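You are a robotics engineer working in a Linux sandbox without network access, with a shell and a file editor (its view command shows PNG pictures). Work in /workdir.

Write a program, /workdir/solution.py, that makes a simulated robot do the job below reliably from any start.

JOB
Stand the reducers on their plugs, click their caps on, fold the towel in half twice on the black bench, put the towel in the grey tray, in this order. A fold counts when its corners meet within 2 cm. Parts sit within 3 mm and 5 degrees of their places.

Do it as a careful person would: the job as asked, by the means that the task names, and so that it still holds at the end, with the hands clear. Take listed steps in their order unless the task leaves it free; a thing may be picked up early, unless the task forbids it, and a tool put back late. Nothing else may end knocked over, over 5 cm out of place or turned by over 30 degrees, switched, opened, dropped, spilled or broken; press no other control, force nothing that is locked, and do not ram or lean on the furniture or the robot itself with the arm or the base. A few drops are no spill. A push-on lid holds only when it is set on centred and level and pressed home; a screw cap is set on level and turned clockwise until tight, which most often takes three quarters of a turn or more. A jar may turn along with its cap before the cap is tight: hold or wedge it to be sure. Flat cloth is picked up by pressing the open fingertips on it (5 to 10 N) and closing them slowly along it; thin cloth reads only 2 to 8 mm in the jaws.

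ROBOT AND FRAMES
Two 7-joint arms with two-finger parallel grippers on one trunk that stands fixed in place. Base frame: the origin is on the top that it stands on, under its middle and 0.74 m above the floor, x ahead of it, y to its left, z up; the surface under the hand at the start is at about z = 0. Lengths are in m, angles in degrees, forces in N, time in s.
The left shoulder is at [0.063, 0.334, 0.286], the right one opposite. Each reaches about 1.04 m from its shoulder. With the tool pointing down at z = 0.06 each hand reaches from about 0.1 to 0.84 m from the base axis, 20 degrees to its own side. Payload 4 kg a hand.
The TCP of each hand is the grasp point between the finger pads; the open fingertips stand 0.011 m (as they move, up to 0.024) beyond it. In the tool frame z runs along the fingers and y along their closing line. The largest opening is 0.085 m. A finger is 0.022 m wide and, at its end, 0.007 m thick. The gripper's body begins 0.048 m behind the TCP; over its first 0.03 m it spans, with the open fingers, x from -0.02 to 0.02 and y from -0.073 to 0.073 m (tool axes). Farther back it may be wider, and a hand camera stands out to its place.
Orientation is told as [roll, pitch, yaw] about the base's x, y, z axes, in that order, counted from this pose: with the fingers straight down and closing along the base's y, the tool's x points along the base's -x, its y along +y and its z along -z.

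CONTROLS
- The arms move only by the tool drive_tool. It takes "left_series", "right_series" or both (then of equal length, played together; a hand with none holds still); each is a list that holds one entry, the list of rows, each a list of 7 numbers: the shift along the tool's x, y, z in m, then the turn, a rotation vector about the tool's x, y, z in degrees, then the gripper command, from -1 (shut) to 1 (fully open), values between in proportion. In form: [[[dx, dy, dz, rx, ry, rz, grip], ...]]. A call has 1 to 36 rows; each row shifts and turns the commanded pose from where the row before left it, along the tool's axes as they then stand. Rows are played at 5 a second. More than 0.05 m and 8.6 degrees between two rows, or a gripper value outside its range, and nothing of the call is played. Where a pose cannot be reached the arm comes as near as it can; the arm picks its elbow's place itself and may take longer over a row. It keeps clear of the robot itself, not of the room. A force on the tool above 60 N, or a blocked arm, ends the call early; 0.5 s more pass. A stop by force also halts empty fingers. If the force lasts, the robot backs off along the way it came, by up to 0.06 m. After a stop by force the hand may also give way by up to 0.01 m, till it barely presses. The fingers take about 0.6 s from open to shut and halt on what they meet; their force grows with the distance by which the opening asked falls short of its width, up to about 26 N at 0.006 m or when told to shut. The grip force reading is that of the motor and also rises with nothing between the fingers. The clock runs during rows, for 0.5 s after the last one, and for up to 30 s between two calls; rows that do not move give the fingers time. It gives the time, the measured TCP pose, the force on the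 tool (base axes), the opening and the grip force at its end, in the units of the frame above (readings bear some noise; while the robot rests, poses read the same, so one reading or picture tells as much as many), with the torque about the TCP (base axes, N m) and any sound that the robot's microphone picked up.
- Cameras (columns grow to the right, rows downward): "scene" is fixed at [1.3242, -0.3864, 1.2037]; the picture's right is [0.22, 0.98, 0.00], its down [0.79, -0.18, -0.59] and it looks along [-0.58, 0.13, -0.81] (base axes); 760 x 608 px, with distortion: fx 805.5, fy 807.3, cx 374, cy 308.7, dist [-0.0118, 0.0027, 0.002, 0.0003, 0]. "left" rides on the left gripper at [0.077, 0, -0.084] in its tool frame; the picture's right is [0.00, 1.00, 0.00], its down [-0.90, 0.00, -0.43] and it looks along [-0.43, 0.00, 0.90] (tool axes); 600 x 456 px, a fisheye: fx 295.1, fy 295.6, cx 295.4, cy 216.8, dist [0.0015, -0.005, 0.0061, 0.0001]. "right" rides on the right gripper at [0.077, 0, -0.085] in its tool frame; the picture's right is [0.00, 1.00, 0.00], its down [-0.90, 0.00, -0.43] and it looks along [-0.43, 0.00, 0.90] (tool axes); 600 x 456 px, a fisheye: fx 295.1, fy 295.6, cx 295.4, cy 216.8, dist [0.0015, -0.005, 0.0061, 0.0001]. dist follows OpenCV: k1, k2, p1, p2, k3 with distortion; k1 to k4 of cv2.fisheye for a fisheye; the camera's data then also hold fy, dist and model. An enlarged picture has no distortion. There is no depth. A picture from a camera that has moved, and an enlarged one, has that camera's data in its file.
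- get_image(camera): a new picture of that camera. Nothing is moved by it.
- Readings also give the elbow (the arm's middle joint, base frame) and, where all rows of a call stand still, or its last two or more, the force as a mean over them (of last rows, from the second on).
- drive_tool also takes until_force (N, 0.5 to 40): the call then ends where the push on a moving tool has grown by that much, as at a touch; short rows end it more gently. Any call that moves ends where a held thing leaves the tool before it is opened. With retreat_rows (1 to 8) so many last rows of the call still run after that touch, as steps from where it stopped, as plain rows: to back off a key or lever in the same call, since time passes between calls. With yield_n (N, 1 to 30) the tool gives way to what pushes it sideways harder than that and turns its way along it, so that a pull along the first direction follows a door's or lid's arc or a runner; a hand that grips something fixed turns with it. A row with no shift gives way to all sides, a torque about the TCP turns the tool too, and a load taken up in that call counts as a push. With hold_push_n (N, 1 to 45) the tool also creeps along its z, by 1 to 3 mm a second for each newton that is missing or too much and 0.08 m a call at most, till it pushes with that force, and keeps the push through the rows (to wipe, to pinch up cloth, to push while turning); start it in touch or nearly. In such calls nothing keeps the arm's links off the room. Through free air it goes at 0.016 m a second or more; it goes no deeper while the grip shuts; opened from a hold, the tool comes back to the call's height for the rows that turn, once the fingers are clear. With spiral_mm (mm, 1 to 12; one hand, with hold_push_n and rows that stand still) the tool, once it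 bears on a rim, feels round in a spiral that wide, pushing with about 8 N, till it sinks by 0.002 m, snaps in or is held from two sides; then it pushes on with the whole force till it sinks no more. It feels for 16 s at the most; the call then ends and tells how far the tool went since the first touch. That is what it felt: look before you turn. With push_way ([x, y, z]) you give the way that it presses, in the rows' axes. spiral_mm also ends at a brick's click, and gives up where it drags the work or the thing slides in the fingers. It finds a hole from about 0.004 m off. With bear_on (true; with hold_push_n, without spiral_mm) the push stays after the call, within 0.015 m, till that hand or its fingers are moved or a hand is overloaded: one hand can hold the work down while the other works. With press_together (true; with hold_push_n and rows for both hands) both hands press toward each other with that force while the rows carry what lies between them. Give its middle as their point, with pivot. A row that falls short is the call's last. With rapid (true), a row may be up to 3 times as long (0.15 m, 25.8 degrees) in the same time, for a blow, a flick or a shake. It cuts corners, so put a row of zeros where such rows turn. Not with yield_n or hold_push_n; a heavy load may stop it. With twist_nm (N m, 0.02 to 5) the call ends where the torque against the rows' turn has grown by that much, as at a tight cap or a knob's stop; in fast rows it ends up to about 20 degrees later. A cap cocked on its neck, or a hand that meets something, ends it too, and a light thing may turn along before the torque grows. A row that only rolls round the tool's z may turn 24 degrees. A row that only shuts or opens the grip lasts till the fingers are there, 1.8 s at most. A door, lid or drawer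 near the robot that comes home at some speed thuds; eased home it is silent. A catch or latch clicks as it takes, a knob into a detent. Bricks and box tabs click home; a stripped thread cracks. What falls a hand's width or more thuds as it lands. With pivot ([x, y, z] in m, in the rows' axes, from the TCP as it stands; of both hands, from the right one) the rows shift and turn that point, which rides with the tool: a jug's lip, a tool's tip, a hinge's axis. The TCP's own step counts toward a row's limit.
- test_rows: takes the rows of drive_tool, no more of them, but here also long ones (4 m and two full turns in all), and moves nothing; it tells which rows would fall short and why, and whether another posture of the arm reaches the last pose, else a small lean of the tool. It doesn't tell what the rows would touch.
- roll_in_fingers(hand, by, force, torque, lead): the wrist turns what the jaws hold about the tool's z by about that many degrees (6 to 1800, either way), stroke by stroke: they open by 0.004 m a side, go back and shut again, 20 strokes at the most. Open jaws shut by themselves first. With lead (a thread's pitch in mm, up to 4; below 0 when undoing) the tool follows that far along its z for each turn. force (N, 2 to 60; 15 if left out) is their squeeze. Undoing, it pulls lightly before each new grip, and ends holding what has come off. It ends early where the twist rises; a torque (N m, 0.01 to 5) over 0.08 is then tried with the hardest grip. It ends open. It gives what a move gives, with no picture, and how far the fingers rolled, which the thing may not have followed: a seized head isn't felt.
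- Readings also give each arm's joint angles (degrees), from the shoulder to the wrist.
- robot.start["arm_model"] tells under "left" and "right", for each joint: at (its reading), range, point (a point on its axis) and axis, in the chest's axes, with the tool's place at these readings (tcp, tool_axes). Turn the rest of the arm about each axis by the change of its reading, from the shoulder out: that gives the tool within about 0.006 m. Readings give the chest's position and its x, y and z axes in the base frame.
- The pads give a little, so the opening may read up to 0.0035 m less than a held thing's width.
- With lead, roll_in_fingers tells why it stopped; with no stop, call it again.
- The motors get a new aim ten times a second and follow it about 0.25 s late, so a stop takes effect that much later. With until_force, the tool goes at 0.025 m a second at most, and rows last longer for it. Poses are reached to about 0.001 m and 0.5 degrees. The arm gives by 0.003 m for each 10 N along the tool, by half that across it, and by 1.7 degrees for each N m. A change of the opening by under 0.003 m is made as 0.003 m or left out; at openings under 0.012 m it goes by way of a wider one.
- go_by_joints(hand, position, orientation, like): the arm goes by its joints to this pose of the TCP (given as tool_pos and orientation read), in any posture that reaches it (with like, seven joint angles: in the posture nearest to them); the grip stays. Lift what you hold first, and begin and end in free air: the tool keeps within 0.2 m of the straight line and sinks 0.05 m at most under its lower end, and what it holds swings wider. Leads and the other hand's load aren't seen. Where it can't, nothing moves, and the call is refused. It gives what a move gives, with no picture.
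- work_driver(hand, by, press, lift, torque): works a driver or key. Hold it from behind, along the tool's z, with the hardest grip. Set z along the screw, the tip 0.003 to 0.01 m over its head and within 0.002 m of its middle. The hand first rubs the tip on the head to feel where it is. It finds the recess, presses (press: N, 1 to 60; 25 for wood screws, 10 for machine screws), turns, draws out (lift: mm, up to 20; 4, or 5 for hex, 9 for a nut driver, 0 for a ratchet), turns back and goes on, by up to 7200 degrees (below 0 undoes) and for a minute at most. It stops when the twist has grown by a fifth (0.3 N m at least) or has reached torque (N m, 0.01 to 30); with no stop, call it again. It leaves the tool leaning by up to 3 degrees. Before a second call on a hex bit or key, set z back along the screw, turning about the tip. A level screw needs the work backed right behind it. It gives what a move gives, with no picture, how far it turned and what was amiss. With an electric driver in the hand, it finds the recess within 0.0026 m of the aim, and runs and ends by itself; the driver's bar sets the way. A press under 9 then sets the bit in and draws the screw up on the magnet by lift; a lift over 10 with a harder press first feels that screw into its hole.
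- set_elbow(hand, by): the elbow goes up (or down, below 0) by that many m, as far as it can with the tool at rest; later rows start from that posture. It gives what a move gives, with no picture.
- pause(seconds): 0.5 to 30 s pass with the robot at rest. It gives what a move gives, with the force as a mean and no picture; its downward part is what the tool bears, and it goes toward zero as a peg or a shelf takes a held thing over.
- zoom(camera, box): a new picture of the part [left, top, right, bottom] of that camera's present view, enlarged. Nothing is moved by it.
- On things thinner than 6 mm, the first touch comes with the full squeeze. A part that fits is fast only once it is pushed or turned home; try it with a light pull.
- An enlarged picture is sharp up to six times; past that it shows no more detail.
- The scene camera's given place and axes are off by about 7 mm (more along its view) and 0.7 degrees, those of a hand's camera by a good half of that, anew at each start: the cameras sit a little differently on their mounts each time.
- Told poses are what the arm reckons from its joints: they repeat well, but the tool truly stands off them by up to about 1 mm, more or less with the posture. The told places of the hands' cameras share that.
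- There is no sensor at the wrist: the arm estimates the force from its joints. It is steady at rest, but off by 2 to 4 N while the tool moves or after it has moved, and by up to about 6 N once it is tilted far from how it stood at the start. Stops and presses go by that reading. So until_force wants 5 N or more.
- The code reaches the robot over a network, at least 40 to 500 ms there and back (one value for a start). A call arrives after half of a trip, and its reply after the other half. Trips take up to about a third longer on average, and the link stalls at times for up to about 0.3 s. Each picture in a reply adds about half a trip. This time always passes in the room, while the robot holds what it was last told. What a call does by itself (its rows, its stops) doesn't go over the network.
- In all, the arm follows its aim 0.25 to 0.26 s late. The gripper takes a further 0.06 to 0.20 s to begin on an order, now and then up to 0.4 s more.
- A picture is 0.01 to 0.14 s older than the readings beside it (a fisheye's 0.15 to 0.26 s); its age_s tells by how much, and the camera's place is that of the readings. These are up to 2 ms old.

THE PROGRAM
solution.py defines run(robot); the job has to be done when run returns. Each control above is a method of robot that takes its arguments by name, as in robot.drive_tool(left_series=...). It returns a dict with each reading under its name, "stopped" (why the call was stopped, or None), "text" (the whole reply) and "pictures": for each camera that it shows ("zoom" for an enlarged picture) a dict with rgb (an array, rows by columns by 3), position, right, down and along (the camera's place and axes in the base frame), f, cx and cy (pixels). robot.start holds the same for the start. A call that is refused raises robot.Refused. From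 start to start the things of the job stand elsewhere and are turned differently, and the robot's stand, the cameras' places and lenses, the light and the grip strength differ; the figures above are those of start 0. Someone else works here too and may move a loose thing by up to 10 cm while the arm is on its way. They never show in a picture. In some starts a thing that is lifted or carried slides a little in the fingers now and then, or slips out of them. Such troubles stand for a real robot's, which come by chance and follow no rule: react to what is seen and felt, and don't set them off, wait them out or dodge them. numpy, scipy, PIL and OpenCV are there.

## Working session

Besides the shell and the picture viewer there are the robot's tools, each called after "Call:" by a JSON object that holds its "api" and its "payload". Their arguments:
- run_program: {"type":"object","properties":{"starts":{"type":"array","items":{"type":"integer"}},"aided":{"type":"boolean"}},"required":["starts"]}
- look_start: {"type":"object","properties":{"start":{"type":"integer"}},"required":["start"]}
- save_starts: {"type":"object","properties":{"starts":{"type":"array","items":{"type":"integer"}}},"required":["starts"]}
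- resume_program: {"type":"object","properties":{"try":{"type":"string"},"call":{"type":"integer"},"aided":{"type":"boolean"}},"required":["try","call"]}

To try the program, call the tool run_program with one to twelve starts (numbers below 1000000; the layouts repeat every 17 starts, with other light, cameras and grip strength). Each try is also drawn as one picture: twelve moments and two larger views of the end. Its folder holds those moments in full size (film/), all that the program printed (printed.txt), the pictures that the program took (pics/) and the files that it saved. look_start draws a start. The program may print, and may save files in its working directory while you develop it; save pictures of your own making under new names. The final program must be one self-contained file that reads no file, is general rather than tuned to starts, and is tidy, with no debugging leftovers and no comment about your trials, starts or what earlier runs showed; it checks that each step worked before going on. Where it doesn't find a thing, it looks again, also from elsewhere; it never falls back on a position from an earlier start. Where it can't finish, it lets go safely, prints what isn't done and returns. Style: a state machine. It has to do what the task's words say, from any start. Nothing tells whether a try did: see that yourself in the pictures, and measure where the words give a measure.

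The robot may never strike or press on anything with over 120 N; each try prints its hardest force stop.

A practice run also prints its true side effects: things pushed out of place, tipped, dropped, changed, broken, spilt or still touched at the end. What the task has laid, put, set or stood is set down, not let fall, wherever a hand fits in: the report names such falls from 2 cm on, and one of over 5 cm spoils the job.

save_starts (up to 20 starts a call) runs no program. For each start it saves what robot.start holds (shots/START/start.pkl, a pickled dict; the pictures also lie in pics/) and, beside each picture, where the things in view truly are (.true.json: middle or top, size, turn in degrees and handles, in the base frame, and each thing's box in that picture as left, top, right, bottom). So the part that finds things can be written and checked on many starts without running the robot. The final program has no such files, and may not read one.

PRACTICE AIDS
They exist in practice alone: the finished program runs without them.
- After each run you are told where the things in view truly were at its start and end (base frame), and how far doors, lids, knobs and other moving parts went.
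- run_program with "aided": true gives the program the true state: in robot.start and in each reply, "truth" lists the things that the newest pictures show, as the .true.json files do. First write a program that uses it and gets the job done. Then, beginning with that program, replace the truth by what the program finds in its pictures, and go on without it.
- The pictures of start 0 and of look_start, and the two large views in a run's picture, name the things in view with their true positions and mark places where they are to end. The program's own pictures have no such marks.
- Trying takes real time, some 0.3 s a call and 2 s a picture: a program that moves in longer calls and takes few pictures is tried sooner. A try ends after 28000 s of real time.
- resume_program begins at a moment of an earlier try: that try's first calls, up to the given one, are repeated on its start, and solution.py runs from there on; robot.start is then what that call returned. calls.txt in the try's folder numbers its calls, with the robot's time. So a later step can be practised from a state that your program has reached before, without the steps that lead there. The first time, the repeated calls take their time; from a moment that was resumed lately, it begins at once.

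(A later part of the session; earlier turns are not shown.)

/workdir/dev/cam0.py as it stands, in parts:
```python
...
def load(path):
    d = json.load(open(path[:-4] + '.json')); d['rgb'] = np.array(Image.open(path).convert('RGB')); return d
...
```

View /workdir/view/t.png

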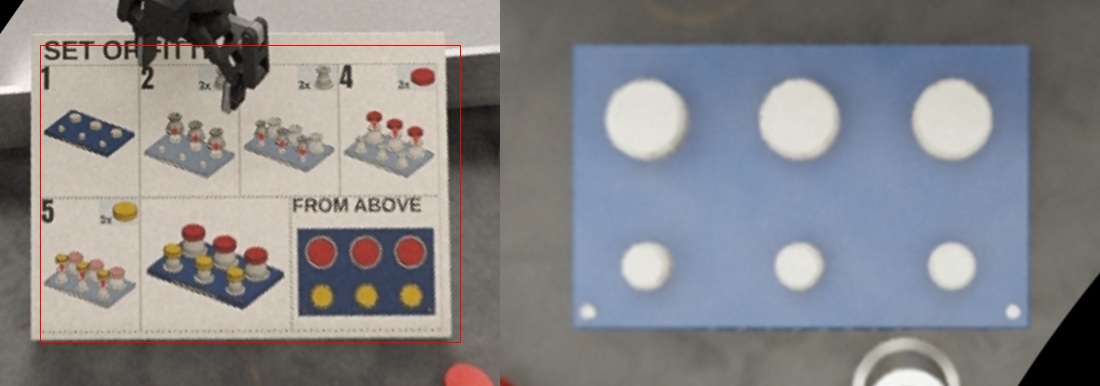

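```bash
mkdir -p /workdir/dev/src; cd /workdir/dev/src; cat > 00_head.py <<'EOF'
"""Fits reducers and dust caps on their plate, then folds the towel twice and lays it in the tray.

Lengths are in metres, angles in degrees and places in the robot's base frame. A pose of a hand is
[x, y, z, yaw, lean, side]: the TCP, its turn about the vertical, and its tilt about the closing
line (lean) and across it (side).
"""
import itertools
from dataclasses import dataclass, field

import cv2
import numpy as np
from scipy import ndimage
from scipy.optimize import least_squares, minimize
from scipy.spatial.transform import Rotation

HANDS = ("left", "right")
UP = np.array([0.0, 0.0, 1.0])
TOOL_DOWN = np.diag([-1.0, 1.0, -1.0])
OPEN = 0.085


class Trouble(Exception):
    """A step has not worked; the state machine decides how to go on."""


# ---------------------------------------------------------------- geometry

def norm(v):
    return np.linalg.norm(v, axis=-1)


def unit(v):
    v = np.asarray(v, float)
    return v / np.maximum(norm(v), 1e-9)[..., None]


def heading(degrees):
    angle = np.radians(degrees)
    return np.stack([np.cos(angle), np.sin(angle)], -1)


def bearing(v):
    v = np.asarray(v, float)
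    return np.degrees(np.arctan2(v[..., 1], v[..., 0]))


def across(v):
    """The plane vector turned by a quarter turn to the left."""
    v = np.asarray(v, float)
    return np.stack([-v[..., 1], v[..., 0]], -1)


def wrap(degrees):
    return (degrees + 180.0) % 360.0 - 180.0


def at_height(xy, z):
    xy = np.asarray(xy, float)[..., :2]
    return np.concatenate([xy, np.broadcast_to(z, xy.shape[:-1])[..., None]], -1)


def grid(*axes):
    return np.stack(np.meshgrid(*axes, indexing="ij"), -1)


def ring(count):
    return heading(np.arange(count) * 360.0 / count)


def tool_axes(pose):
    """The tool's axes, as columns, of one pose or an array of them."""
    pose = np.asarray(pose, float)
    flat = pose.reshape(-1, 6)
    turn = Rotation.from_rotvec(flat[:, 3:4] * UP, degrees=True).as_matrix()
    tilt = Rotation.from_rotvec(flat[:, [5, 4, 3]] * [1, 1, 0], degrees=True).as_matrix()
    return (turn @ TOOL_DOWN @ tilt).reshape(pose.shape[:-1] + (3, 3))


def tool_angles(axes):
    """Yaw, lean and side of a tool with these axes."""
    whole = Rotation.from_matrix(TOOL_DOWN @ axes)
    quat = whole.as_quat()
    twist = 2 * np.arctan2(quat[2], quat[3])
    side, lean, _ = (Rotation.from_rotvec(-twist * UP) * whole).as_rotvec(degrees=True)
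    return np.array([wrap(-np.degrees(twist)), lean, side])


def shifted(pose, by):
    pose = np.array(pose, float)
    pose[..., :len(by)] += by
    return pose


def raised(pose, z):
    pose = np.array(pose, float)
    pose[..., 2] = z
    return pose


def tip_reach(width):
    """How far the fingertips stand beyond the TCP at this opening."""
    return np.interp(width, [0, 0.018, 0.035, 0.046, 0.055, 0.07, 0.085],
                     [0.0239, 0.0242, 0.0232, 0.0217, 0.02, 0.0162, 0.0106])


EOF
cat > 10_view.py <<'EOF'
# ---------------------------------------------------------------- pictures

class View:
    """A picture, its camera and the colour measures that the finders work on."""

    def __init__(self, picture, camera, tool=None):
        self.camera = camera
        self.tool = tool
        self.rgb = picture["rgb"]
        self.told_place = np.array(picture["position"], float)
        u, _, vt = np.linalg.svd(np.array([picture[k] for k in ("right", "down", "along")], float))
        self.told_axes = u @ vt
        self.focal = np.array([picture["f"], picture.get("fy", picture["f"])])
        self.centre = np.array([picture["cx"], picture["cy"]])
        self.fisheye = picture.get("model") == "fisheye"
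        self.dist = np.array(picture.get("dist", np.zeros(5)), float)
        self.mount(np.zeros(6))
        self.clear = self._clear_part()
        self._measure_colours()

    def mount(self, error):
        """Correct the told camera by a shift and a turn in its own axes."""
        self.place = self.told_place + error[:3] @ self.told_axes
        self.axes = cv2.Rodrigues(np.array(error[3:], float))[0].T @ self.told_axes
        return self

    def _bent(self, q):
        """Where the lens puts the camera-frame directions q, in focal lengths."""
        k = self.dist
        if self.fisheye:
            radius = np.hypot(q[..., 0], q[..., 1]) + 1e-12
            angle = np.arctan2(radius, q[..., 2])
            bend = np.polyval([k[3], k[2], k[1], k[0], 1], np.minimum(angle, 1.4) ** 2)
            return q[..., :2] * (angle * bend / radius)[..., None]
        depth = np.maximum(q[..., 2], 1e-3)
        x, y = q[..., 0] / depth, q[..., 1] / depth
        r2 = np.minimum(x * x + y * y, 3.0)
        bend = np.polyval([k[4], k[1], k[0], 1], r2)
        return np.stack([x * bend + 2 * k[2] * x * y + k[3] * (r2 + 2 * x * x),
                         y * bend + k[2] * (r2 + 2 * y * y) + 2 * k[3] * x * y], -1)

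    def project(self, points):
        return self._bent((np.asarray(points, float) - self.place) @ self.axes.T) * self.focal + self.centre

    def rays(self, pixels):
        wanted = (np.asarray(pixels, float) - self.centre) / self.focal
        guess = wanted
        for _ in range(4):
            if self.fisheye:
                angle = norm(guess)
                q = at_height(unit(guess) * np.sin(angle)[..., None], np.cos(angle))
            else:
                q = at_height(guess, 1.0)
            guess = guess + wanted - self._bent(q)
        return unit(q) @ self.axes

    def on_level(self, pixels, z):
        """Where the rays of these pixels meet the level z."""
        rays = self.rays(pixels)
        return (self.place + rays * ((z - self.place[2]) / np.minimum(rays[..., 2], -0.02))[..., None])[..., :2]

    def read(self, image, pixels, outside=0.0):
        """The image's values at these pixels."""
        pixels = np.asarray(pixels, float)
        flat = pixels.reshape(-1, 2).T[::-1]
        return ndimage.map_coordinates(image, flat, output=np.float32, order=1, cval=outside).reshape(pixels.shape[:-1])

    def shows(self, points):
        return self.read(self.clear, self.project(points)) > 0.99

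    def pixel_size(self, point):
        return norm(point - self.place) / self.focal[0]

    def _clear_part(self):
        """Ones where the picture shows the room, zeros at its border and on the camera's own hand."""
        clear = np.zeros(self.rgb.shape[:2], np.uint8)
        clear[3:-3, 3:-3] = 1
        if self.fisheye:
            rows, columns = np.indices(clear.shape)
            clear[np.hypot(columns - self.centre[0], rows - self.centre[1]) > 1.03 * self.focal[0]] = 0
        if self.tool is not None:
            place, axes, width = self.tool
            gap, tip = width / 2, tip_reach(width)
            pad = [(gap - 0.001, tip + 0.002), (gap + 0.010, tip + 0.002), (gap + 0.016, tip - 0.04), (gap - 0.001, tip - 0.04)]
            link = [(gap - 0.002, tip - 0.036), (gap + 0.034, tip - 0.03), (0.085, -0.08), (0.004, -0.075)]
            palm = [(0.0, -0.046), (0.03, -0.046), (0.06, -0.12), (0.0, -0.12)]
            for sign, (outline, half) in itertools.product((-1, 1), ((pad, 0.014), (link, 0.021), (palm, 0.022))):
                corners = np.array([(x, sign * y, z) for y, z in outline for x in (-half, half)])
                hull = cv2.convexHull(self.project(place + corners @ axes.T).round().astype(np.int32))
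                cv2.fillConvexPoly(clear, hull, 0)
        return clear

    def _measure_colours(self):
        """Brightness and four colour measures, free of the picture's colour cast."""
        rgb = cv2.GaussianBlur(self.rgb.astype(np.float32), (0, 0), 0.6) + 6
        some = rgb[::4, ::4][self.clear[::4, ::4] > 0]
        some = some[(some.min(1) > 35) & (some.max(1) < 250)]
        shares = some / some.mean(1, keepdims=True)
        grey = np.ones(3)
        for spread in (0.2, 0.1, 0.05):
            near = shares[norm(shares - grey) < spread]
            grey = np.median(near, 0) if len(near) > 50 else grey
        r, g, b = np.moveaxis(rgb / grey.astype(np.float32), -1, 0)
        self.bright = (r + g + b) / 3
        level = self.bright + 15
        self.colours = {"red": (r - g - np.maximum(g - b, 0)) / level,
                        "yellow": (np.minimum(r, g) - b - np.abs(r - g) / 2) / level,
                        "green": (g - np.maximum(r, b - 0.3 * np.maximum(b - r, 0))) / level,
                        "blue": (b - np.maximum(r, 2 * g - b)) / level,
                        "pale": (r - b) / level,
                        "bright": np.log(level)}


class Plan:
    """A grid on the bench, on which pictures are laid out as seen from above."""

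    def __init__(self, low, high, step):
        self.low, self.step = np.array(low, float), step
        self.places = grid(np.arange(low[0], high[0], step), np.arange(low[1], high[1], step))

    @classmethod
    def around(cls, middle, half, step):
        return cls(np.array(middle[:2]) - half, np.array(middle[:2]) + half, step)

    def lay(self, view, z, *images):
        pixels = view.project(at_height(self.places, z)).astype(np.float32)
        return [cv2.remap(np.asarray(image, np.float32), pixels, None, cv2.INTER_LINEAR) for image in images]

    def place(self, cells):
        return self.low + np.asarray(cells, float) * self.step

    def cell(self, places):
        return (np.asarray(places, float)[..., :2] - self.low) / self.step

    def read(self, image, places, outside=0.0):
        cells = self.cell(places)
        values = ndimage.map_coordinates(image, cells.reshape(-1, 2).T, output=np.float32, order=1, cval=outside)
        return values.reshape(cells.shape[:-1])

    def peaks(self, score, least, apart):
        size = 2 * int(apart / self.step) + 1
        tops = (score >= cv2.dilate(score, np.ones((size, size), np.uint8))) & (score > least)
        return sorted(((float(score[tuple(c)]), self.place(c)) for c in np.argwhere(tops)), key=lambda peak: -peak[0])

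    def ring_match(self, image, valid, radius, sign, soft):
        """For every cell, the share of a circle round it along which the image has an edge.

        The sign is 1 for a rise outward, -1 for a fall and 0 for either; soft is the
        slope per cell that counts as half an edge.
        """
        slopes = [cv2.Sobel(image, cv2.CV_32F, dx, dy, scale=0.125) for dx, dy in ((0, 1), (1, 0))]
        size = np.hypot(*slopes)
        gx, gy = (slope * (valid > 0.99) / (size + soft) for slope in slopes)
        reach = int(radius / self.step) + 3
        offsets = grid(*[np.arange(-reach, reach + 1.0)] * 2)
        weight = np.exp(-0.5 * ((norm(offsets) - radius / self.step) / 0.7) ** 2)
        nx, ny = np.moveaxis(unit(offsets), -1, 0)
        if sign:
            terms = ((gx, sign * nx), (gy, sign * ny))
        else:
            scale = 1 / np.maximum(np.hypot(gx, gy), 1e-6)
            terms = (((gx * gx - gy * gy) * scale, nx * nx - ny * ny), (2 * gx * gy * scale, 2 * nx * ny))
        return sum(cv2.filter2D(part.astype(np.float32), -1, kernel * weight / weight.sum()) for part, kernel in terms)


@dataclass
class Edges:
    """Points of a model's outline, and the edges that a picture shows beside them."""
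    view: View
    points: np.ndarray
    normals: np.ndarray
    pixels: np.ndarray
    sought: int

    def misses(self, points):
        """Pixels by which the model's points miss their edges when they stand at these places."""
        return np.sum((self.view.project(points) - self.pixels) * self.normals, -1)


def find_edges(view, measure, sign, points, places, normals, reach):
    """Seek an edge of a colour measure within reach pixels of each model point, along its normal."""
    steps = np.arange(-reach - 1.5, reach + 1.6, 0.5)
    start = view.project(places)
    line = start[:, None] + normals[:, None] * steps[:, None]
    visible = view.read(view.clear, line).min(1) > 0.99
    slope = ndimage.gaussian_filter1d(view.read(view.colours[measure], line), 1.3, axis=1, order=1)
    slope = slope * sign if sign else np.abs(slope)
    best = 2 + (slope * np.exp(-0.5 * (steps / (1.2 * reach)) ** 2))[:, 2:-2].argmax(1)
    before, top, after = (slope[np.arange(len(best)), best + k] for k in (-1, 0, 1))
    offset = steps[best] + np.clip(0.25 * (before - after) / np.minimum(before - 2 * top + after, -1e-9), -0.5, 0.5)
    good = visible & (top > 0.012) & (np.abs(offset) < reach)
    return Edges(view, points[good], normals[good], (start + normals * offset[:, None])[good], int(visible.sum()))


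def round_outline(view, circles, foot, axes):
    """Points and normals of the outline of a round body, given by (radius, height) circles."""
    points = np.concatenate([at_height(radius * ring(96), height) for radius, height in circles])
    normals = ring(40)
    return points[np.argmax(view.project(foot + points @ axes.T) @ normals.T, 0)], normals


def fit_edges(edges, placed, guess, spread):
    """The parameters that lay the outlines on their edges, and the share of the outlines that then fits.

    placed(parameters, points) tells where model points stand; spread is how far each
    parameter is expected to lie from the guess.
    """
    guess, spread = np.asarray(guess, float), np.asarray(spread, float)

    def misses(parameters):
        return np.concatenate([e.misses(placed(parameters, e.points)) for e in edges])

    steps = least_squares(lambda s: np.r_[misses(guess + s * spread), 0.5 * s], np.zeros(len(guess)),
                          loss="soft_l1", f_scale=0.4, max_nfev=20).x
    found = guess + steps * spread
    return found, np.sum(np.abs(misses(found)) < 1.2) / max(sum(e.sought for e in edges), 30)


EOF
cat > 20_things.py <<'EOF'
# ---------------------------------------------------------------- the rigid things

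@dataclass(frozen=True)
class Kind:
    """A round thing. Each outline is a colour measure, its sign outward, and (radius, height) circles."""
    name: str
    size: str
    radius: float
    height: float
    grip_width: float
    grip_height: float
    outlines: tuple
    colour: str = ""


def reducer_kind(size, foot, top, bore, height):
    outlines = (("bright", 0, ((top, height),)), ("bright", 1, ((bore, height),)), ("bright", -1, ((foot, 0.003),)))
    return Kind(f"{size} reducer", size, foot, height, 2 * top, height - 0.016, outlines)


def cap_kind(size, colour, radius):
    outlines = ((colour, -1, ((radius, 0.0), (radius, 0.0115))),)
    return Kind(f"{colour} cap", size, radius, 0.012, 2 * radius, 0.002, outlines, colour)


def plug_kind(size, radius):
    outlines = (("pale", -1, ((radius, 0.0), (radius, 0.0085), (radius - 0.0028, 0.012))),)
    return Kind(f"{size} plug", size, radius, 0.012, 0.0, 0.0, outlines)


REDUCERS = {"large": reducer_kind("large", 0.0275, 0.0198, 0.0118, 0.045),
            "small": reducer_kind("small", 0.020, 0.0148, 0.0078, 0.040)}
CAPS = {"large": cap_kind("large", "red", 0.023), "small": cap_kind("small", "yellow", 0.0182)}
PLUGS = {"large": plug_kind("large", 0.0195), "small": plug_kind("small", 0.0115)}
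PLATE_TOP = 0.012
PLATE_HALF = np.array([0.114, 0.070])
SEATS = [(size, np.array([x, y])) for size, y in (("large", -0.036), ("small", 0.036)) for x in (-0.075, 0.0, 0.075)]
LEAFLET_HALF = np.array([0.21, 0.0965])
LEAFLET_SLOPE = np.array([-0.134, 0.265])
BENCH_PART = ((0.0, -1.1), (1.1, 0.35))


@dataclass
class Part:
    kind: Kind
    place: np.ndarray
    score: float = 0.0


def on_bench(pose, local):
    """Plane points of a thing that stands at [x, y, yaw], in the base frame."""
    pose, local = np.asarray(pose, float), np.asarray(local, float)
    ahead = heading(pose[..., 2])
    return pose[..., :2] + local[..., :1] * ahead + local[..., 1:2] * across(ahead)


def in_frame(pose, places):
    """Base-frame places in the frame of a thing that stands at [x, y, yaw]."""
    offset, ahead = np.asarray(places, float)[..., :2] - pose[:2], heading(pose[2])
    return np.stack([offset @ ahead, offset @ across(ahead)], -1)


def kind_edges(view, kind, foot, reach, axes=np.eye(3), outlines=None):
    """The edges of a round thing whose foot is about at this place."""
    found = []
    for measure, sign, circles in outlines or kind.outlines:
        points, normals = round_outline(view, circles, foot, axes)
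        if kind in REDUCERS.values() and circles[0][1] < kind.height / 2:
            eye = (view.place - foot) @ axes
            hidden = np.zeros(len(points), bool)
            for radius, height in ((kind.grip_width / 2, kind.height), (0.8 * kind.radius, 0.016)):
                crossing = points + (eye - points) * (height - points[:, 2:]) / (eye[2] - points[:, 2:])
                hidden |= norm(crossing[:, :2]) < radius + 0.002
            points, normals = points[~hidden], normals[~hidden]
        if len(points):
            found.append(find_edges(view, measure, sign, points, foot + points @ axes.T, normals, reach))
    return found


def measure_upright(view, kind, place, level=0.0, doubt=0.004):
    """The exact place of an upright round thing that stands near this one, and how well it fits."""
    fit = 0.0
    for reach in (max(doubt / view.pixel_size(at_height(place, level)), 2.5), 2.5, 2.0):
        edges = kind_edges(view, kind, at_height(place, level), reach)
        place, fit = fit_edges(edges, lambda xy, points: points + at_height(xy, level), place, [0.01, 0.01])
    return place, fit


def upright_score(view, plan, kind, level=0.0):
    """For each cell, how much the picture looks as if such a thing stood there."""
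    blur = max(0.6, 0.4 * plan.step / view.pixel_size(at_height(plan.places.mean((0, 1)), 0.0)))
    scores = []
    for measure, sign, circles in kind.outlines:
        radius, height = np.mean(circles, 0)
        image, valid = plan.lay(view, level + height, cv2.GaussianBlur(view.colours[measure], (0, 0), blur), view.clear)
        scores.append(np.maximum(plan.ring_match(image, valid, radius, sign, 0.02), 0.0))
    return np.prod(scores, 0) ** (1 / len(scores))


def find_parts(view, kinds, plan):
    """The upright reducers and caps of these kinds that the picture shows on the bench."""
    found = []
    for kind in kinds:
        for score, place in plan.peaks(upright_score(view, plan, kind), 0.22, 0.015)[:8]:
            if kind.colour:
                inside = view.read(view.colours[kind.colour], view.project(at_height(place + 0.6 * kind.radius * ring(8), 0.008)))
                if np.median(inside) < 0.12:
                    continue
            place, fit = measure_upright(view, kind, place, doubt=0.003)
            if fit > 0.6:
                found.append(Part(kind, place, score * fit))
    kept = []
    for part in sorted(found, key=lambda p: -p.score):
        if all(norm(part.place - other.place) > 0.03 for other in kept):
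            kept.append(part)
    return kept


def seat_place(plate, index):
    return on_bench(plate, SEATS[index][1])


def find_plate(view):
    """[x, y, yaw] of the blue plate, from its six plugs, or None."""
    plan = Plan(*BENCH_PART, 0.002)
    matches = {size: cv2.GaussianBlur(upright_score(view, plan, kind, PLATE_TOP), (0, 0), 1.0) for size, kind in PLUGS.items()}
    blue = plan.lay(view, PLATE_TOP, view.colours["blue"])[0]
    between = np.array([(x, y) for x in (-0.04, 0.04) for y in (-0.05, 0.0, 0.05)])
    best, plate = 0.25, None
    for _, middle in plan.peaks(matches["large"], 0.2, 0.02)[:30]:
        yaws = np.arange(0.0, 360.0, 1.5)
        poses = np.c_[middle - SEATS[1][1][1] * across(heading(yaws)), yaws]
        score = np.mean([plan.read(matches[size], on_bench(poses, local)) for size, local in SEATS], 0)
        score *= np.mean(plan.read(blue, on_bench(poses[:, None], between)) > 0.08, 1)
        if score.max() > best:
            best, plate = score.max(), poses[score.argmax()]
    return plate


def plug_edges(view, plate, reach, seats=range(len(SEATS))):
    """The edges of the bare plugs, with their model points in the plate's frame."""
    axes = Rotation.from_euler("z", plate[2], degrees=True).as_matrix()
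    found = []
    for index in seats:
        size, local = SEATS[index]
        edges = kind_edges(view, PLUGS[size], at_height(seat_place(plate, index), PLATE_TOP), reach, axes)[0]
        edges.points = edges.points + at_height(local, PLATE_TOP)
        found.append(edges)
    return found


def on_plate(plate, points):
    return at_height(on_bench(plate, points), points[:, 2])


def measure_plate(view, plate, seats=range(len(SEATS))):
    fit = 0.0
    for reach in (5.0, 3.0, 2.0):
        plate, fit = fit_edges(plug_edges(view, plate, reach, seats), on_plate, plate, [0.01, 0.01, 2.0])
    return plate, fit


def calibrate_on_plate(views, plates):
    """The error of a hand camera's mount and the plate's pose, from views of the plugs from several sides."""
    edges = [e for view, plate in zip(views, plates) for e in plug_edges(view, plate, 2.0)]
    spread = np.array([0.004] * 3 + [0.008] * 3 + [0.01, 0.01, 1.0])
    guess = np.r_[np.zeros(6), plates[-1]]

    def misses(steps):
        values = guess + steps * spread
        for view in views:
            view.mount(values[:6])
        return np.concatenate([e.misses(on_plate(values[6:], e.points)) for e in edges] + [3 * steps])

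    result = least_squares(misses, np.zeros(9), loss="soft_l1", f_scale=1.0)
    values = guess + result.x * spread
    return values[:6], values[6:], np.median(np.abs(misses(result.x)))


def leaflet_points(leaflet, along, up):
    """Points of the leaflet's face, by their distance along its foot and their share of its height."""
    local = np.stack([along, -LEAFLET_HALF[1] - LEAFLET_SLOPE[0] * up], -1)
    places = on_bench(leaflet, local)
    return at_height(places, LEAFLET_SLOPE[1] * up)


def find_leaflet(view):
    """[x, y, yaw] of the standing leaflet, from its light sheet and its dark blue panel, and how well it fits."""
    bench = np.percentile(view.colours["bright"][view.clear > 0], 25)
    paper = np.clip((view.colours["bright"] - bench - 0.15) / 0.25, 0, 1) * (np.abs(view.colours["pale"]) < 0.2)
    panel = np.clip(view.colours["blue"] / 0.15, 0, 1)
    spots = np.clip(np.maximum(view.colours["red"], view.colours["yellow"]) / 0.2, 0, 1)
    marks = [(paper, grid(np.linspace(-0.195, 0.195, 9), [0.035, 0.5]), 1.0),
             (paper, grid([-0.2, -0.1, 0.04, 0.2], [0.1, 0.25, 0.4]), 1.0),
             (paper, grid(np.linspace(-0.195, 0.195, 9), [-0.04]), -1.0),
             (panel, grid([0.062, 0.102, 0.146, 0.187], [0.1, 0.21, 0.355]), 1.5),
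             (spots, grid([0.081, 0.124, 0.167], [0.14, 0.29]), 1.0)]

    def score(poses, blur):
        total = 0.0
        for image, where, weight in marks:
            where = where.reshape(-1, 2)
            pixels = view.project(leaflet_points(poses[:, None], where[:, 0], where[:, 1]))
            total = total + weight * view.read(cv2.GaussianBlur(image.astype(np.float32), (0, 0), blur), pixels).mean(1)
        return total

    poses = grid(np.arange(-0.2, 0.8, 0.016), np.arange(-1.0, 0.0, 0.016), np.arange(30.0, 200.0, 6.0)).reshape(-1, 3)
    first = view.read(cv2.GaussianBlur(panel, (0, 0), 5), view.project(leaflet_points(poses, np.array(0.124), np.array(0.22))))
    poses = poses[first > 0.15]
    if not len(poses):
        return None, 0.0
    near = grid(*[np.linspace(-0.012, 0.012, 7)] * 2, np.linspace(-4, 4, 7)).reshape(-1, 3)
    poses = (poses[np.argsort(-score(poses, 3.0))[:12], None] + near).reshape(-1, 3)
    scores = score(poses, 1.0)
    return poses[scores.argmax()], float(scores.max())


EOF
cd /workdir; cat > dev/lib.py <<'EOF'
import glob,os,pickle,json,time,sys
from PIL import Image
for _f in sorted(glob.glob('/workdir/dev/src/*.py')): exec(compile(open(_f).read(),_f,'exec'))
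def start(n): return pickle.load(open(f'/workdir/shots/{n}/start.pkl','rb'))
def truth(n):
    T=[]
    for c in ('scene','right','left'):
        for t in json.load(open(f'/workdir/shots/{n}/pics/000_{c}.true.json'))['things']:
            if not any(u['name']==t['name'] and u.get('centre')==t.get('centre') for u in T): T.append(t)
    return T
def sview(s,c):
    tool=None if c=='scene' else (np.array(s[c+'_tool_pos']),Rotation.from_euler('xyz',s[c+'_orientation'],degrees=True).as_matrix()@TOOL_DOWN,s[c+'_width'])
    return View(s['pictures'][c],c,tool)
def loadpic(path):
    d = json.load(open(path[:-4] + '.json')); d['rgb'] = np.array(Image.open(path).convert('RGB')); return d
CAMAX=np.array([[0,1,0],[-.903,0,-.43],[-.43,0,.903]])
def fview(path,width=0.085,mount=None):
    p=loadpic(path); c=path[:-4].split('_')[-1]; tool=None
    if c in HANDS:
        M=np.array([p['right'],p['down'],p['along']]); R=M.T@CAMAX; tool=(np.array(p['position'])-R@[.077,0,-.0845],R,width)
    v=View(p,c,tool)
    return v.mount(mount) if mount is not None else v
def sheet(ims,cols,out='/workdir/view/t.png',scale=1):
    ims=[np.dstack([i]*3) if i.ndim==2 else i for i in ims]
    h=max(i.shape[0] for i in ims); w=max(i.shape[1] for i in ims); rows=(len(ims)+cols-1)//cols
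    W=np.zeros((rows*h,cols*w,3),np.uint8)
    for k,i in enumerate(ims): W[k//cols*h:k//cols*h+i.shape[0],k%cols*w:k%cols*w+i.shape[1]]=np.clip(i,0,255)
    if scale!=1: W=cv2.resize(W,None,fx=scale,fy=scale,interpolation=cv2.INTER_AREA)
    Image.fromarray(W).save(out)
EOF
cat > dev/t_find.py <<'EOF'
exec(open('/workdir/dev/lib.py').read())
ims=[]
for n in range(17):
    s=start(n); T=truth(n); v=sview(s,'scene'); t=time.time()
    plate=find_plate(v); t1=time.time(); pl,fit=measure_plate(v,plate) if plate is not None else (None,0)
    lf,sc=find_leaflet(v); t2=time.time(); tl=[x for x in T if 'leaflet' in x['name']]
    print(n,'plate',np.round(pl,3),round(fit,2),'leaf',np.round(lf-[*tl[0]['centre'][:2],tl[0]['yaw']],3) if tl else lf,round(sc,2),'t %.1f %.1f'%(t1-t,t2-t1))
    for c in ('scene','right','left'):
        v=sview(s,c); t=time.time()
        ps=find_parts(v,[*REDUCERS.values(),*CAPS.values()],Plan(*BENCH_PART,0.0015)); good=[];bad=[]
        for p in ps:
            d=min([norm(p.place-x['centre'][:2]) for x in T if x['name'].replace('dust ','')==p.kind.name]+[9])
            (good if d<0.03 else bad).append((p.kind.name[0],round(p.score,2)) if d<0.03 else (p.kind.name[0],round(p.score,2),np.round(p.place,2).tolist()))
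        print('   ',c,len(good),' '.join(f'{a}{b:.2f}' for a,b in good),'BAD' if bad else '',[(b[0],float(b[1]),b[2]) for b in bad] or '')
        if n in(0,7) : ims.append(v.rgb*(0.5+0.5*v.clear[...,None]))
sheet(ims,3,scale=.7)
EOF
time python3 dev/t_find.py
```

```text
0 plate [  0.601  -0.415 315.1  ] 1.0 leaf [-0.024 -0.007  0.333] 4.21 t 0.2 0.5
    scene 12 r0.79 r0.78 r0.78 y0.76 s0.75 l0.74 y0.70 s0.70 y0.69 s0.68 l0.66 l0.66 BAD [('s', 0.25, [0.04, -0.44]), ('l', 0.2, [0.32, -0.52])]
    right 8 r0.71 r0.69 y0.68 r0.68 l0.61 y0.61 s0.49 l0.40  
    left 10 r0.82 y0.80 r0.77 r0.75 l0.71 s0.68 y0.68 y0.67 s0.59 l0.55  
1 plate [  0.644  -0.438 314.871] 1.0 leaf [-0.007  0.009  1.   ] 4.24 t 0.2 0.2
    scene 12 l0.75 r0.74 y0.73 r0.73 s0.71 r0.70 s0.69 s0.66 y0.66 l0.64 l0.63 y0.59  
    right 11 r0.76 y0.74 y0.67 l0.66 s0.64 y0.62 l0.58 r0.56 s0.55 r0.43 s0.37  
    left 10 y0.78 r0.78 r0.76 r0.76 y0.70 y0.67 l0.64 l0.59 s0.47 s0.27  
2 plate [ 2.57000e-01 -6.93000e-01  2.69828e+02] 1.0 leaf [-2.40e-02 -6.88e-01  1.04e+02] 4.39 t 0.2 0.2
    scene 12 l0.76 r0.75 r0.75 r0.74 y0.72 l0.72 l0.70 y0.70 s0.70 s0.69 s0.67 y0.66  
    right 12 r0.85 r0.80 y0.77 r0.76 y0.63 y0.60 l0.59 s0.57 s0.54 s0.54 l0.50 l0.42  
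    left 6 s0.67 r0.64 y0.59 y0.58 r0.48 y0.45  
3 plate [ 2.61000e-01 -6.90000e-01  2.70318e+02] 0.93 leaf [ 0.014 -0.023  1.   ] 4.34 t 0.2 0.1
    scene 12 r0.77 r0.75 r0.74 y0.73 l0.71 y0.70 l0.69 y0.67 s0.62 s0.62 s0.61 l0.55 BAD [('s', 0.31, [0.23, -0.36]), ('s', 0.24, [0.06, -0.15])]
    right 9 r0.75 r0.74 r0.73 y0.72 l0.71 l0.70 y0.70 y0.68 s0.64 BAD [('l', 0.23, [0.42, -0.69])]
    left 8 r0.77 y0.73 y0.71 y0.66 s0.54 l0.48 s0.47 s0.46  
4 plate [  0.281  -0.663 269.715] 1.0 leaf [ 6.00e-02 -6.12e-01  7.60e+01] 3.66 t 0.2 0.2
    scene 9 r0.78 r0.78 y0.75 y0.72 y0.68 l0.51 s0.51 l0.48 s0.46 BAD [('r', 0.78, [0.25, -0.41]), ('s', 0.49, [0.41, -0.79]), ('l', 0.47, [0.38, -0.92])]
    right 11 l0.77 y0.74 r0.71 r0.70 l0.67 y0.60 l0.60 y0.58 s0.57 s0.50 s0.48  
    left 8 r0.74 r0.68 r0.68 y0.64 s0.63 y0.62 y0.57 l0.50  
5 plate [  0.563  -0.451 314.852] 1.0 leaf [-0.023 -0.012 -1.   ] 2.79 t 0.2 0.1
    scene 12 r0.81 r0.78 r0.76 l0.73 l0.70 l0.69 y0.67 s0.66 y0.66 y0.65 s0.58 s0.57  
    right 9 r0.75 r0.72 r0.70 s0.69 l0.68 y0.63 s0.58 s0.52 y0.51  
    left 10 r0.78 r0.78 s0.77 y0.76 l0.74 r0.74 s0.67 l0.66 s0.61 y0.60  
6 plate [  0.27   -0.688 269.783] 0.95 leaf [ 4.00e-02 -6.56e-01  1.00e+02] 4.14 t 0.1 0.2
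    scene 11 s0.80 l0.76 s0.76 r0.74 r0.74 l0.74 r0.74 l0.69 s0.66 y0.62 y0.62 BAD [('y', 0.61, [0.44, -0.19])]
    right 10 s0.80 r0.73 r0.71 l0.71 s0.70 l0.70 l0.64 y0.54 s0.53 y0.42  
    left 5 r0.70 r0.67 l0.63 s0.57 y0.32  
7 plate [ 2.22000e-01 -6.82000e-01  2.69536e+02] 1.0 leaf [-1.20000000e-02 -6.80000000e-01  7.33333333e+01] 4.25 t 0.2 0.2
    scene 11 y0.77 r0.75 y0.74 r0.73 r0.72 y0.66 l0.52 s0.52 s0.51 l0.51 s0.51 BAD [('l', 0.5, [0.27, -0.86]), ('s', 0.26, [0.28, -0.34]), ('s', 0.23, [0.51, -0.46])]
    right 12 r0.83 l0.82 r0.78 y0.76 s0.76 r0.75 s0.75 l0.73 y0.73 l0.69 s0.66 y0.65  
    left 9 y0.78 r0.77 r0.73 r0.72 y0.71 l0.63 y0.60 s0.59 s0.51  
8 plate [  0.659  -0.447 315.556] 1.0 leaf [ 0.004 -0.009  1.   ] 4.45 t 0.1 0.2
    scene 12 l0.85 r0.82 r0.80 r0.80 y0.78 y0.77 y0.75 s0.70 l0.70 s0.69 l0.68 s0.65  
    right 7 r0.81 r0.81 y0.73 l0.73 r0.72 s0.65 s0.61  
    left 6 r0.79 r0.76 r0.75 y0.70 y0.69 l0.48  
9 plate [ 2.68000e-01 -6.76000e-01  2.70689e+02] 1.0 leaf [ 3.20e-02 -6.52e-01  8.40e+01] 4.27 t 0.2 0.5
    scene 12 r0.76 r0.75 r0.74 y0.71 y0.70 y0.70 s0.58 l0.56 s0.52 l0.52 l0.50 s0.49  
    right 12 r0.83 s0.80 l0.80 y0.77 r0.74 r0.70 s0.69 y0.67 y0.65 l0.61 s0.59 l0.50  
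    left 7 r0.70 r0.69 y0.64 y0.63 y0.63 s0.61 l0.51 BAD [('s', 0.35, [0.53, -0.63])]
10 plate [  0.653  -0.437 315.116] 1.0 leaf [-0.003  0.003 -0.667] 4.37 t 0.2 0.2
    scene 12 s0.75 y0.72 r0.72 l0.72 s0.72 r0.71 r0.71 s0.70 y0.68 l0.68 y0.67 l0.46  
    right 10 r0.77 y0.77 r0.77 r0.75 y0.71 y0.71 l0.63 s0.60 l0.52 l0.37  
    left 9 l0.84 y0.82 r0.75 r0.75 r0.70 y0.67 s0.66 y0.63 l0.61 BAD [('s', 0.16, [0.75, -0.33])]
11 plate [  0.593  -0.438 314.578] 1.0 leaf [0.004 0.007 0.   ] 4.26 t 0.1 0.2
    scene 12 s0.79 r0.78 y0.77 r0.76 r0.76 y0.73 y0.72 l0.72 l0.71 s0.71 l0.67 s0.66  
    right 11 r0.76 r0.75 y0.75 r0.73 l0.72 y0.69 l0.66 s0.58 s0.58 s0.33 l0.30  
    left 12 r0.80 r0.75 r0.74 y0.74 l0.73 s0.72 y0.69 l0.64 y0.63 l0.56 s0.56 s0.37  
12 plate [  0.637  -0.47  314.991] 1.0 leaf [-0.025 -0.03   0.   ] 3.64 t 0.1 0.1
    scene 1 l0.67 BAD [('s', 0.77, [0.68, -0.36]), ('r', 0.75, [0.62, -0.16]), ('r', 0.74, [0.51, -0.18]), ('r', 0.73, [0.47, -0.29]), ('s', 0.73, [0.73, -0.28]), ('y', 0.72, [0.42, -0.35]), ('s', 0.72, [0.79, -0.36]), ('l', 0.71, [0.84, -0.6]), ('l', 0.69, [0.62, -0.29]), ('y', 0.64, [0.43, 0.02]), ('y', 0.64, [0.54, -0.06])]
    right 9 s0.66 r0.66 r0.66 y0.64 s0.59 y0.54 y0.52 l0.37 r0.27  
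    left 6 r0.66 y0.62 r0.46 y0.46 r0.43 y0.32  
13 plate [  0.583  -0.44  314.91 ] 1.0 leaf [-0.008  0.004 -1.333] 3.8 t 0.2 0.4
    scene 12 r0.81 r0.79 r0.78 l0.75 l0.73 s0.73 y0.72 y0.71 l0.70 s0.70 y0.68 s0.67 BAD [('s', 0.32, [0.05, -0.44]), ('s', 0.26, [0.32, -0.06])]
    right 12 r0.81 r0.80 r0.79 s0.79 y0.75 l0.74 y0.69 l0.69 s0.62 l0.59 y0.55 s0.53  
    left 4 r0.53 l0.46 s0.35 l0.32  
14 plate [  0.564  -0.462 315.369] 0.94 leaf [-0.029 -0.024  1.333] 4.43 t 0.2 0.2
    scene 11 s0.79 s0.78 y0.75 l0.72 l0.72 r0.72 l0.71 y0.70 r0.70 r0.69 s0.69 BAD [('y', 0.67, [0.44, -0.34])]
    right 11 r0.78 r0.77 r0.76 y0.75 y0.73 s0.72 l0.72 l0.68 s0.63 l0.60 s0.59  
    left 10 r0.79 r0.78 s0.76 r0.76 y0.76 y0.71 y0.65 l0.60 l0.54 l0.51  
15 plate [  0.593  -0.443 315.435] 1.0 leaf [ 0.014 -0.003  0.667] 4.3 t 0.1 0.2
    scene 12 l0.76 r0.75 r0.73 y0.72 y0.71 s0.71 s0.71 l0.71 y0.71 s0.70 r0.70 l0.65 BAD [('s', 0.26, [0.15, -0.43]), ('s', 0.25, [0.32, -0.1]), ('l', 0.2, [0.77, -0.44]), ('l', 0.19, [0.73, -0.36])]
    right 9 r0.77 y0.74 r0.74 r0.73 y0.71 s0.66 l0.66 l0.60 l0.36  
    left 6 r0.65 y0.64 l0.61 y0.60 r0.60 y0.54  
16 plate [  0.652  -0.454 315.249] 1.0 leaf [  0.416       -0.632      139.33333333] 4.35 t 0.1 0.2
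    scene 12 r0.81 r0.81 l0.79 r0.79 s0.76 s0.74 y0.74 y0.72 l0.72 y0.72 s0.72 l0.68 BAD [('s', 0.21, [0.09, 0.07])]
    right 8 r0.75 r0.73 r0.70 y0.63 l0.62 y0.59 l0.48 s0.46 BAD [('s', 0.2, [0.49, -0.83]), ('l', 0.19, [0.82, -0.31])]
    left 5 r0.69 y0.62 y0.57 s0.38 r0.35  
real	1m3.238s
user	1m2.365s
sys	0m3.933s
```

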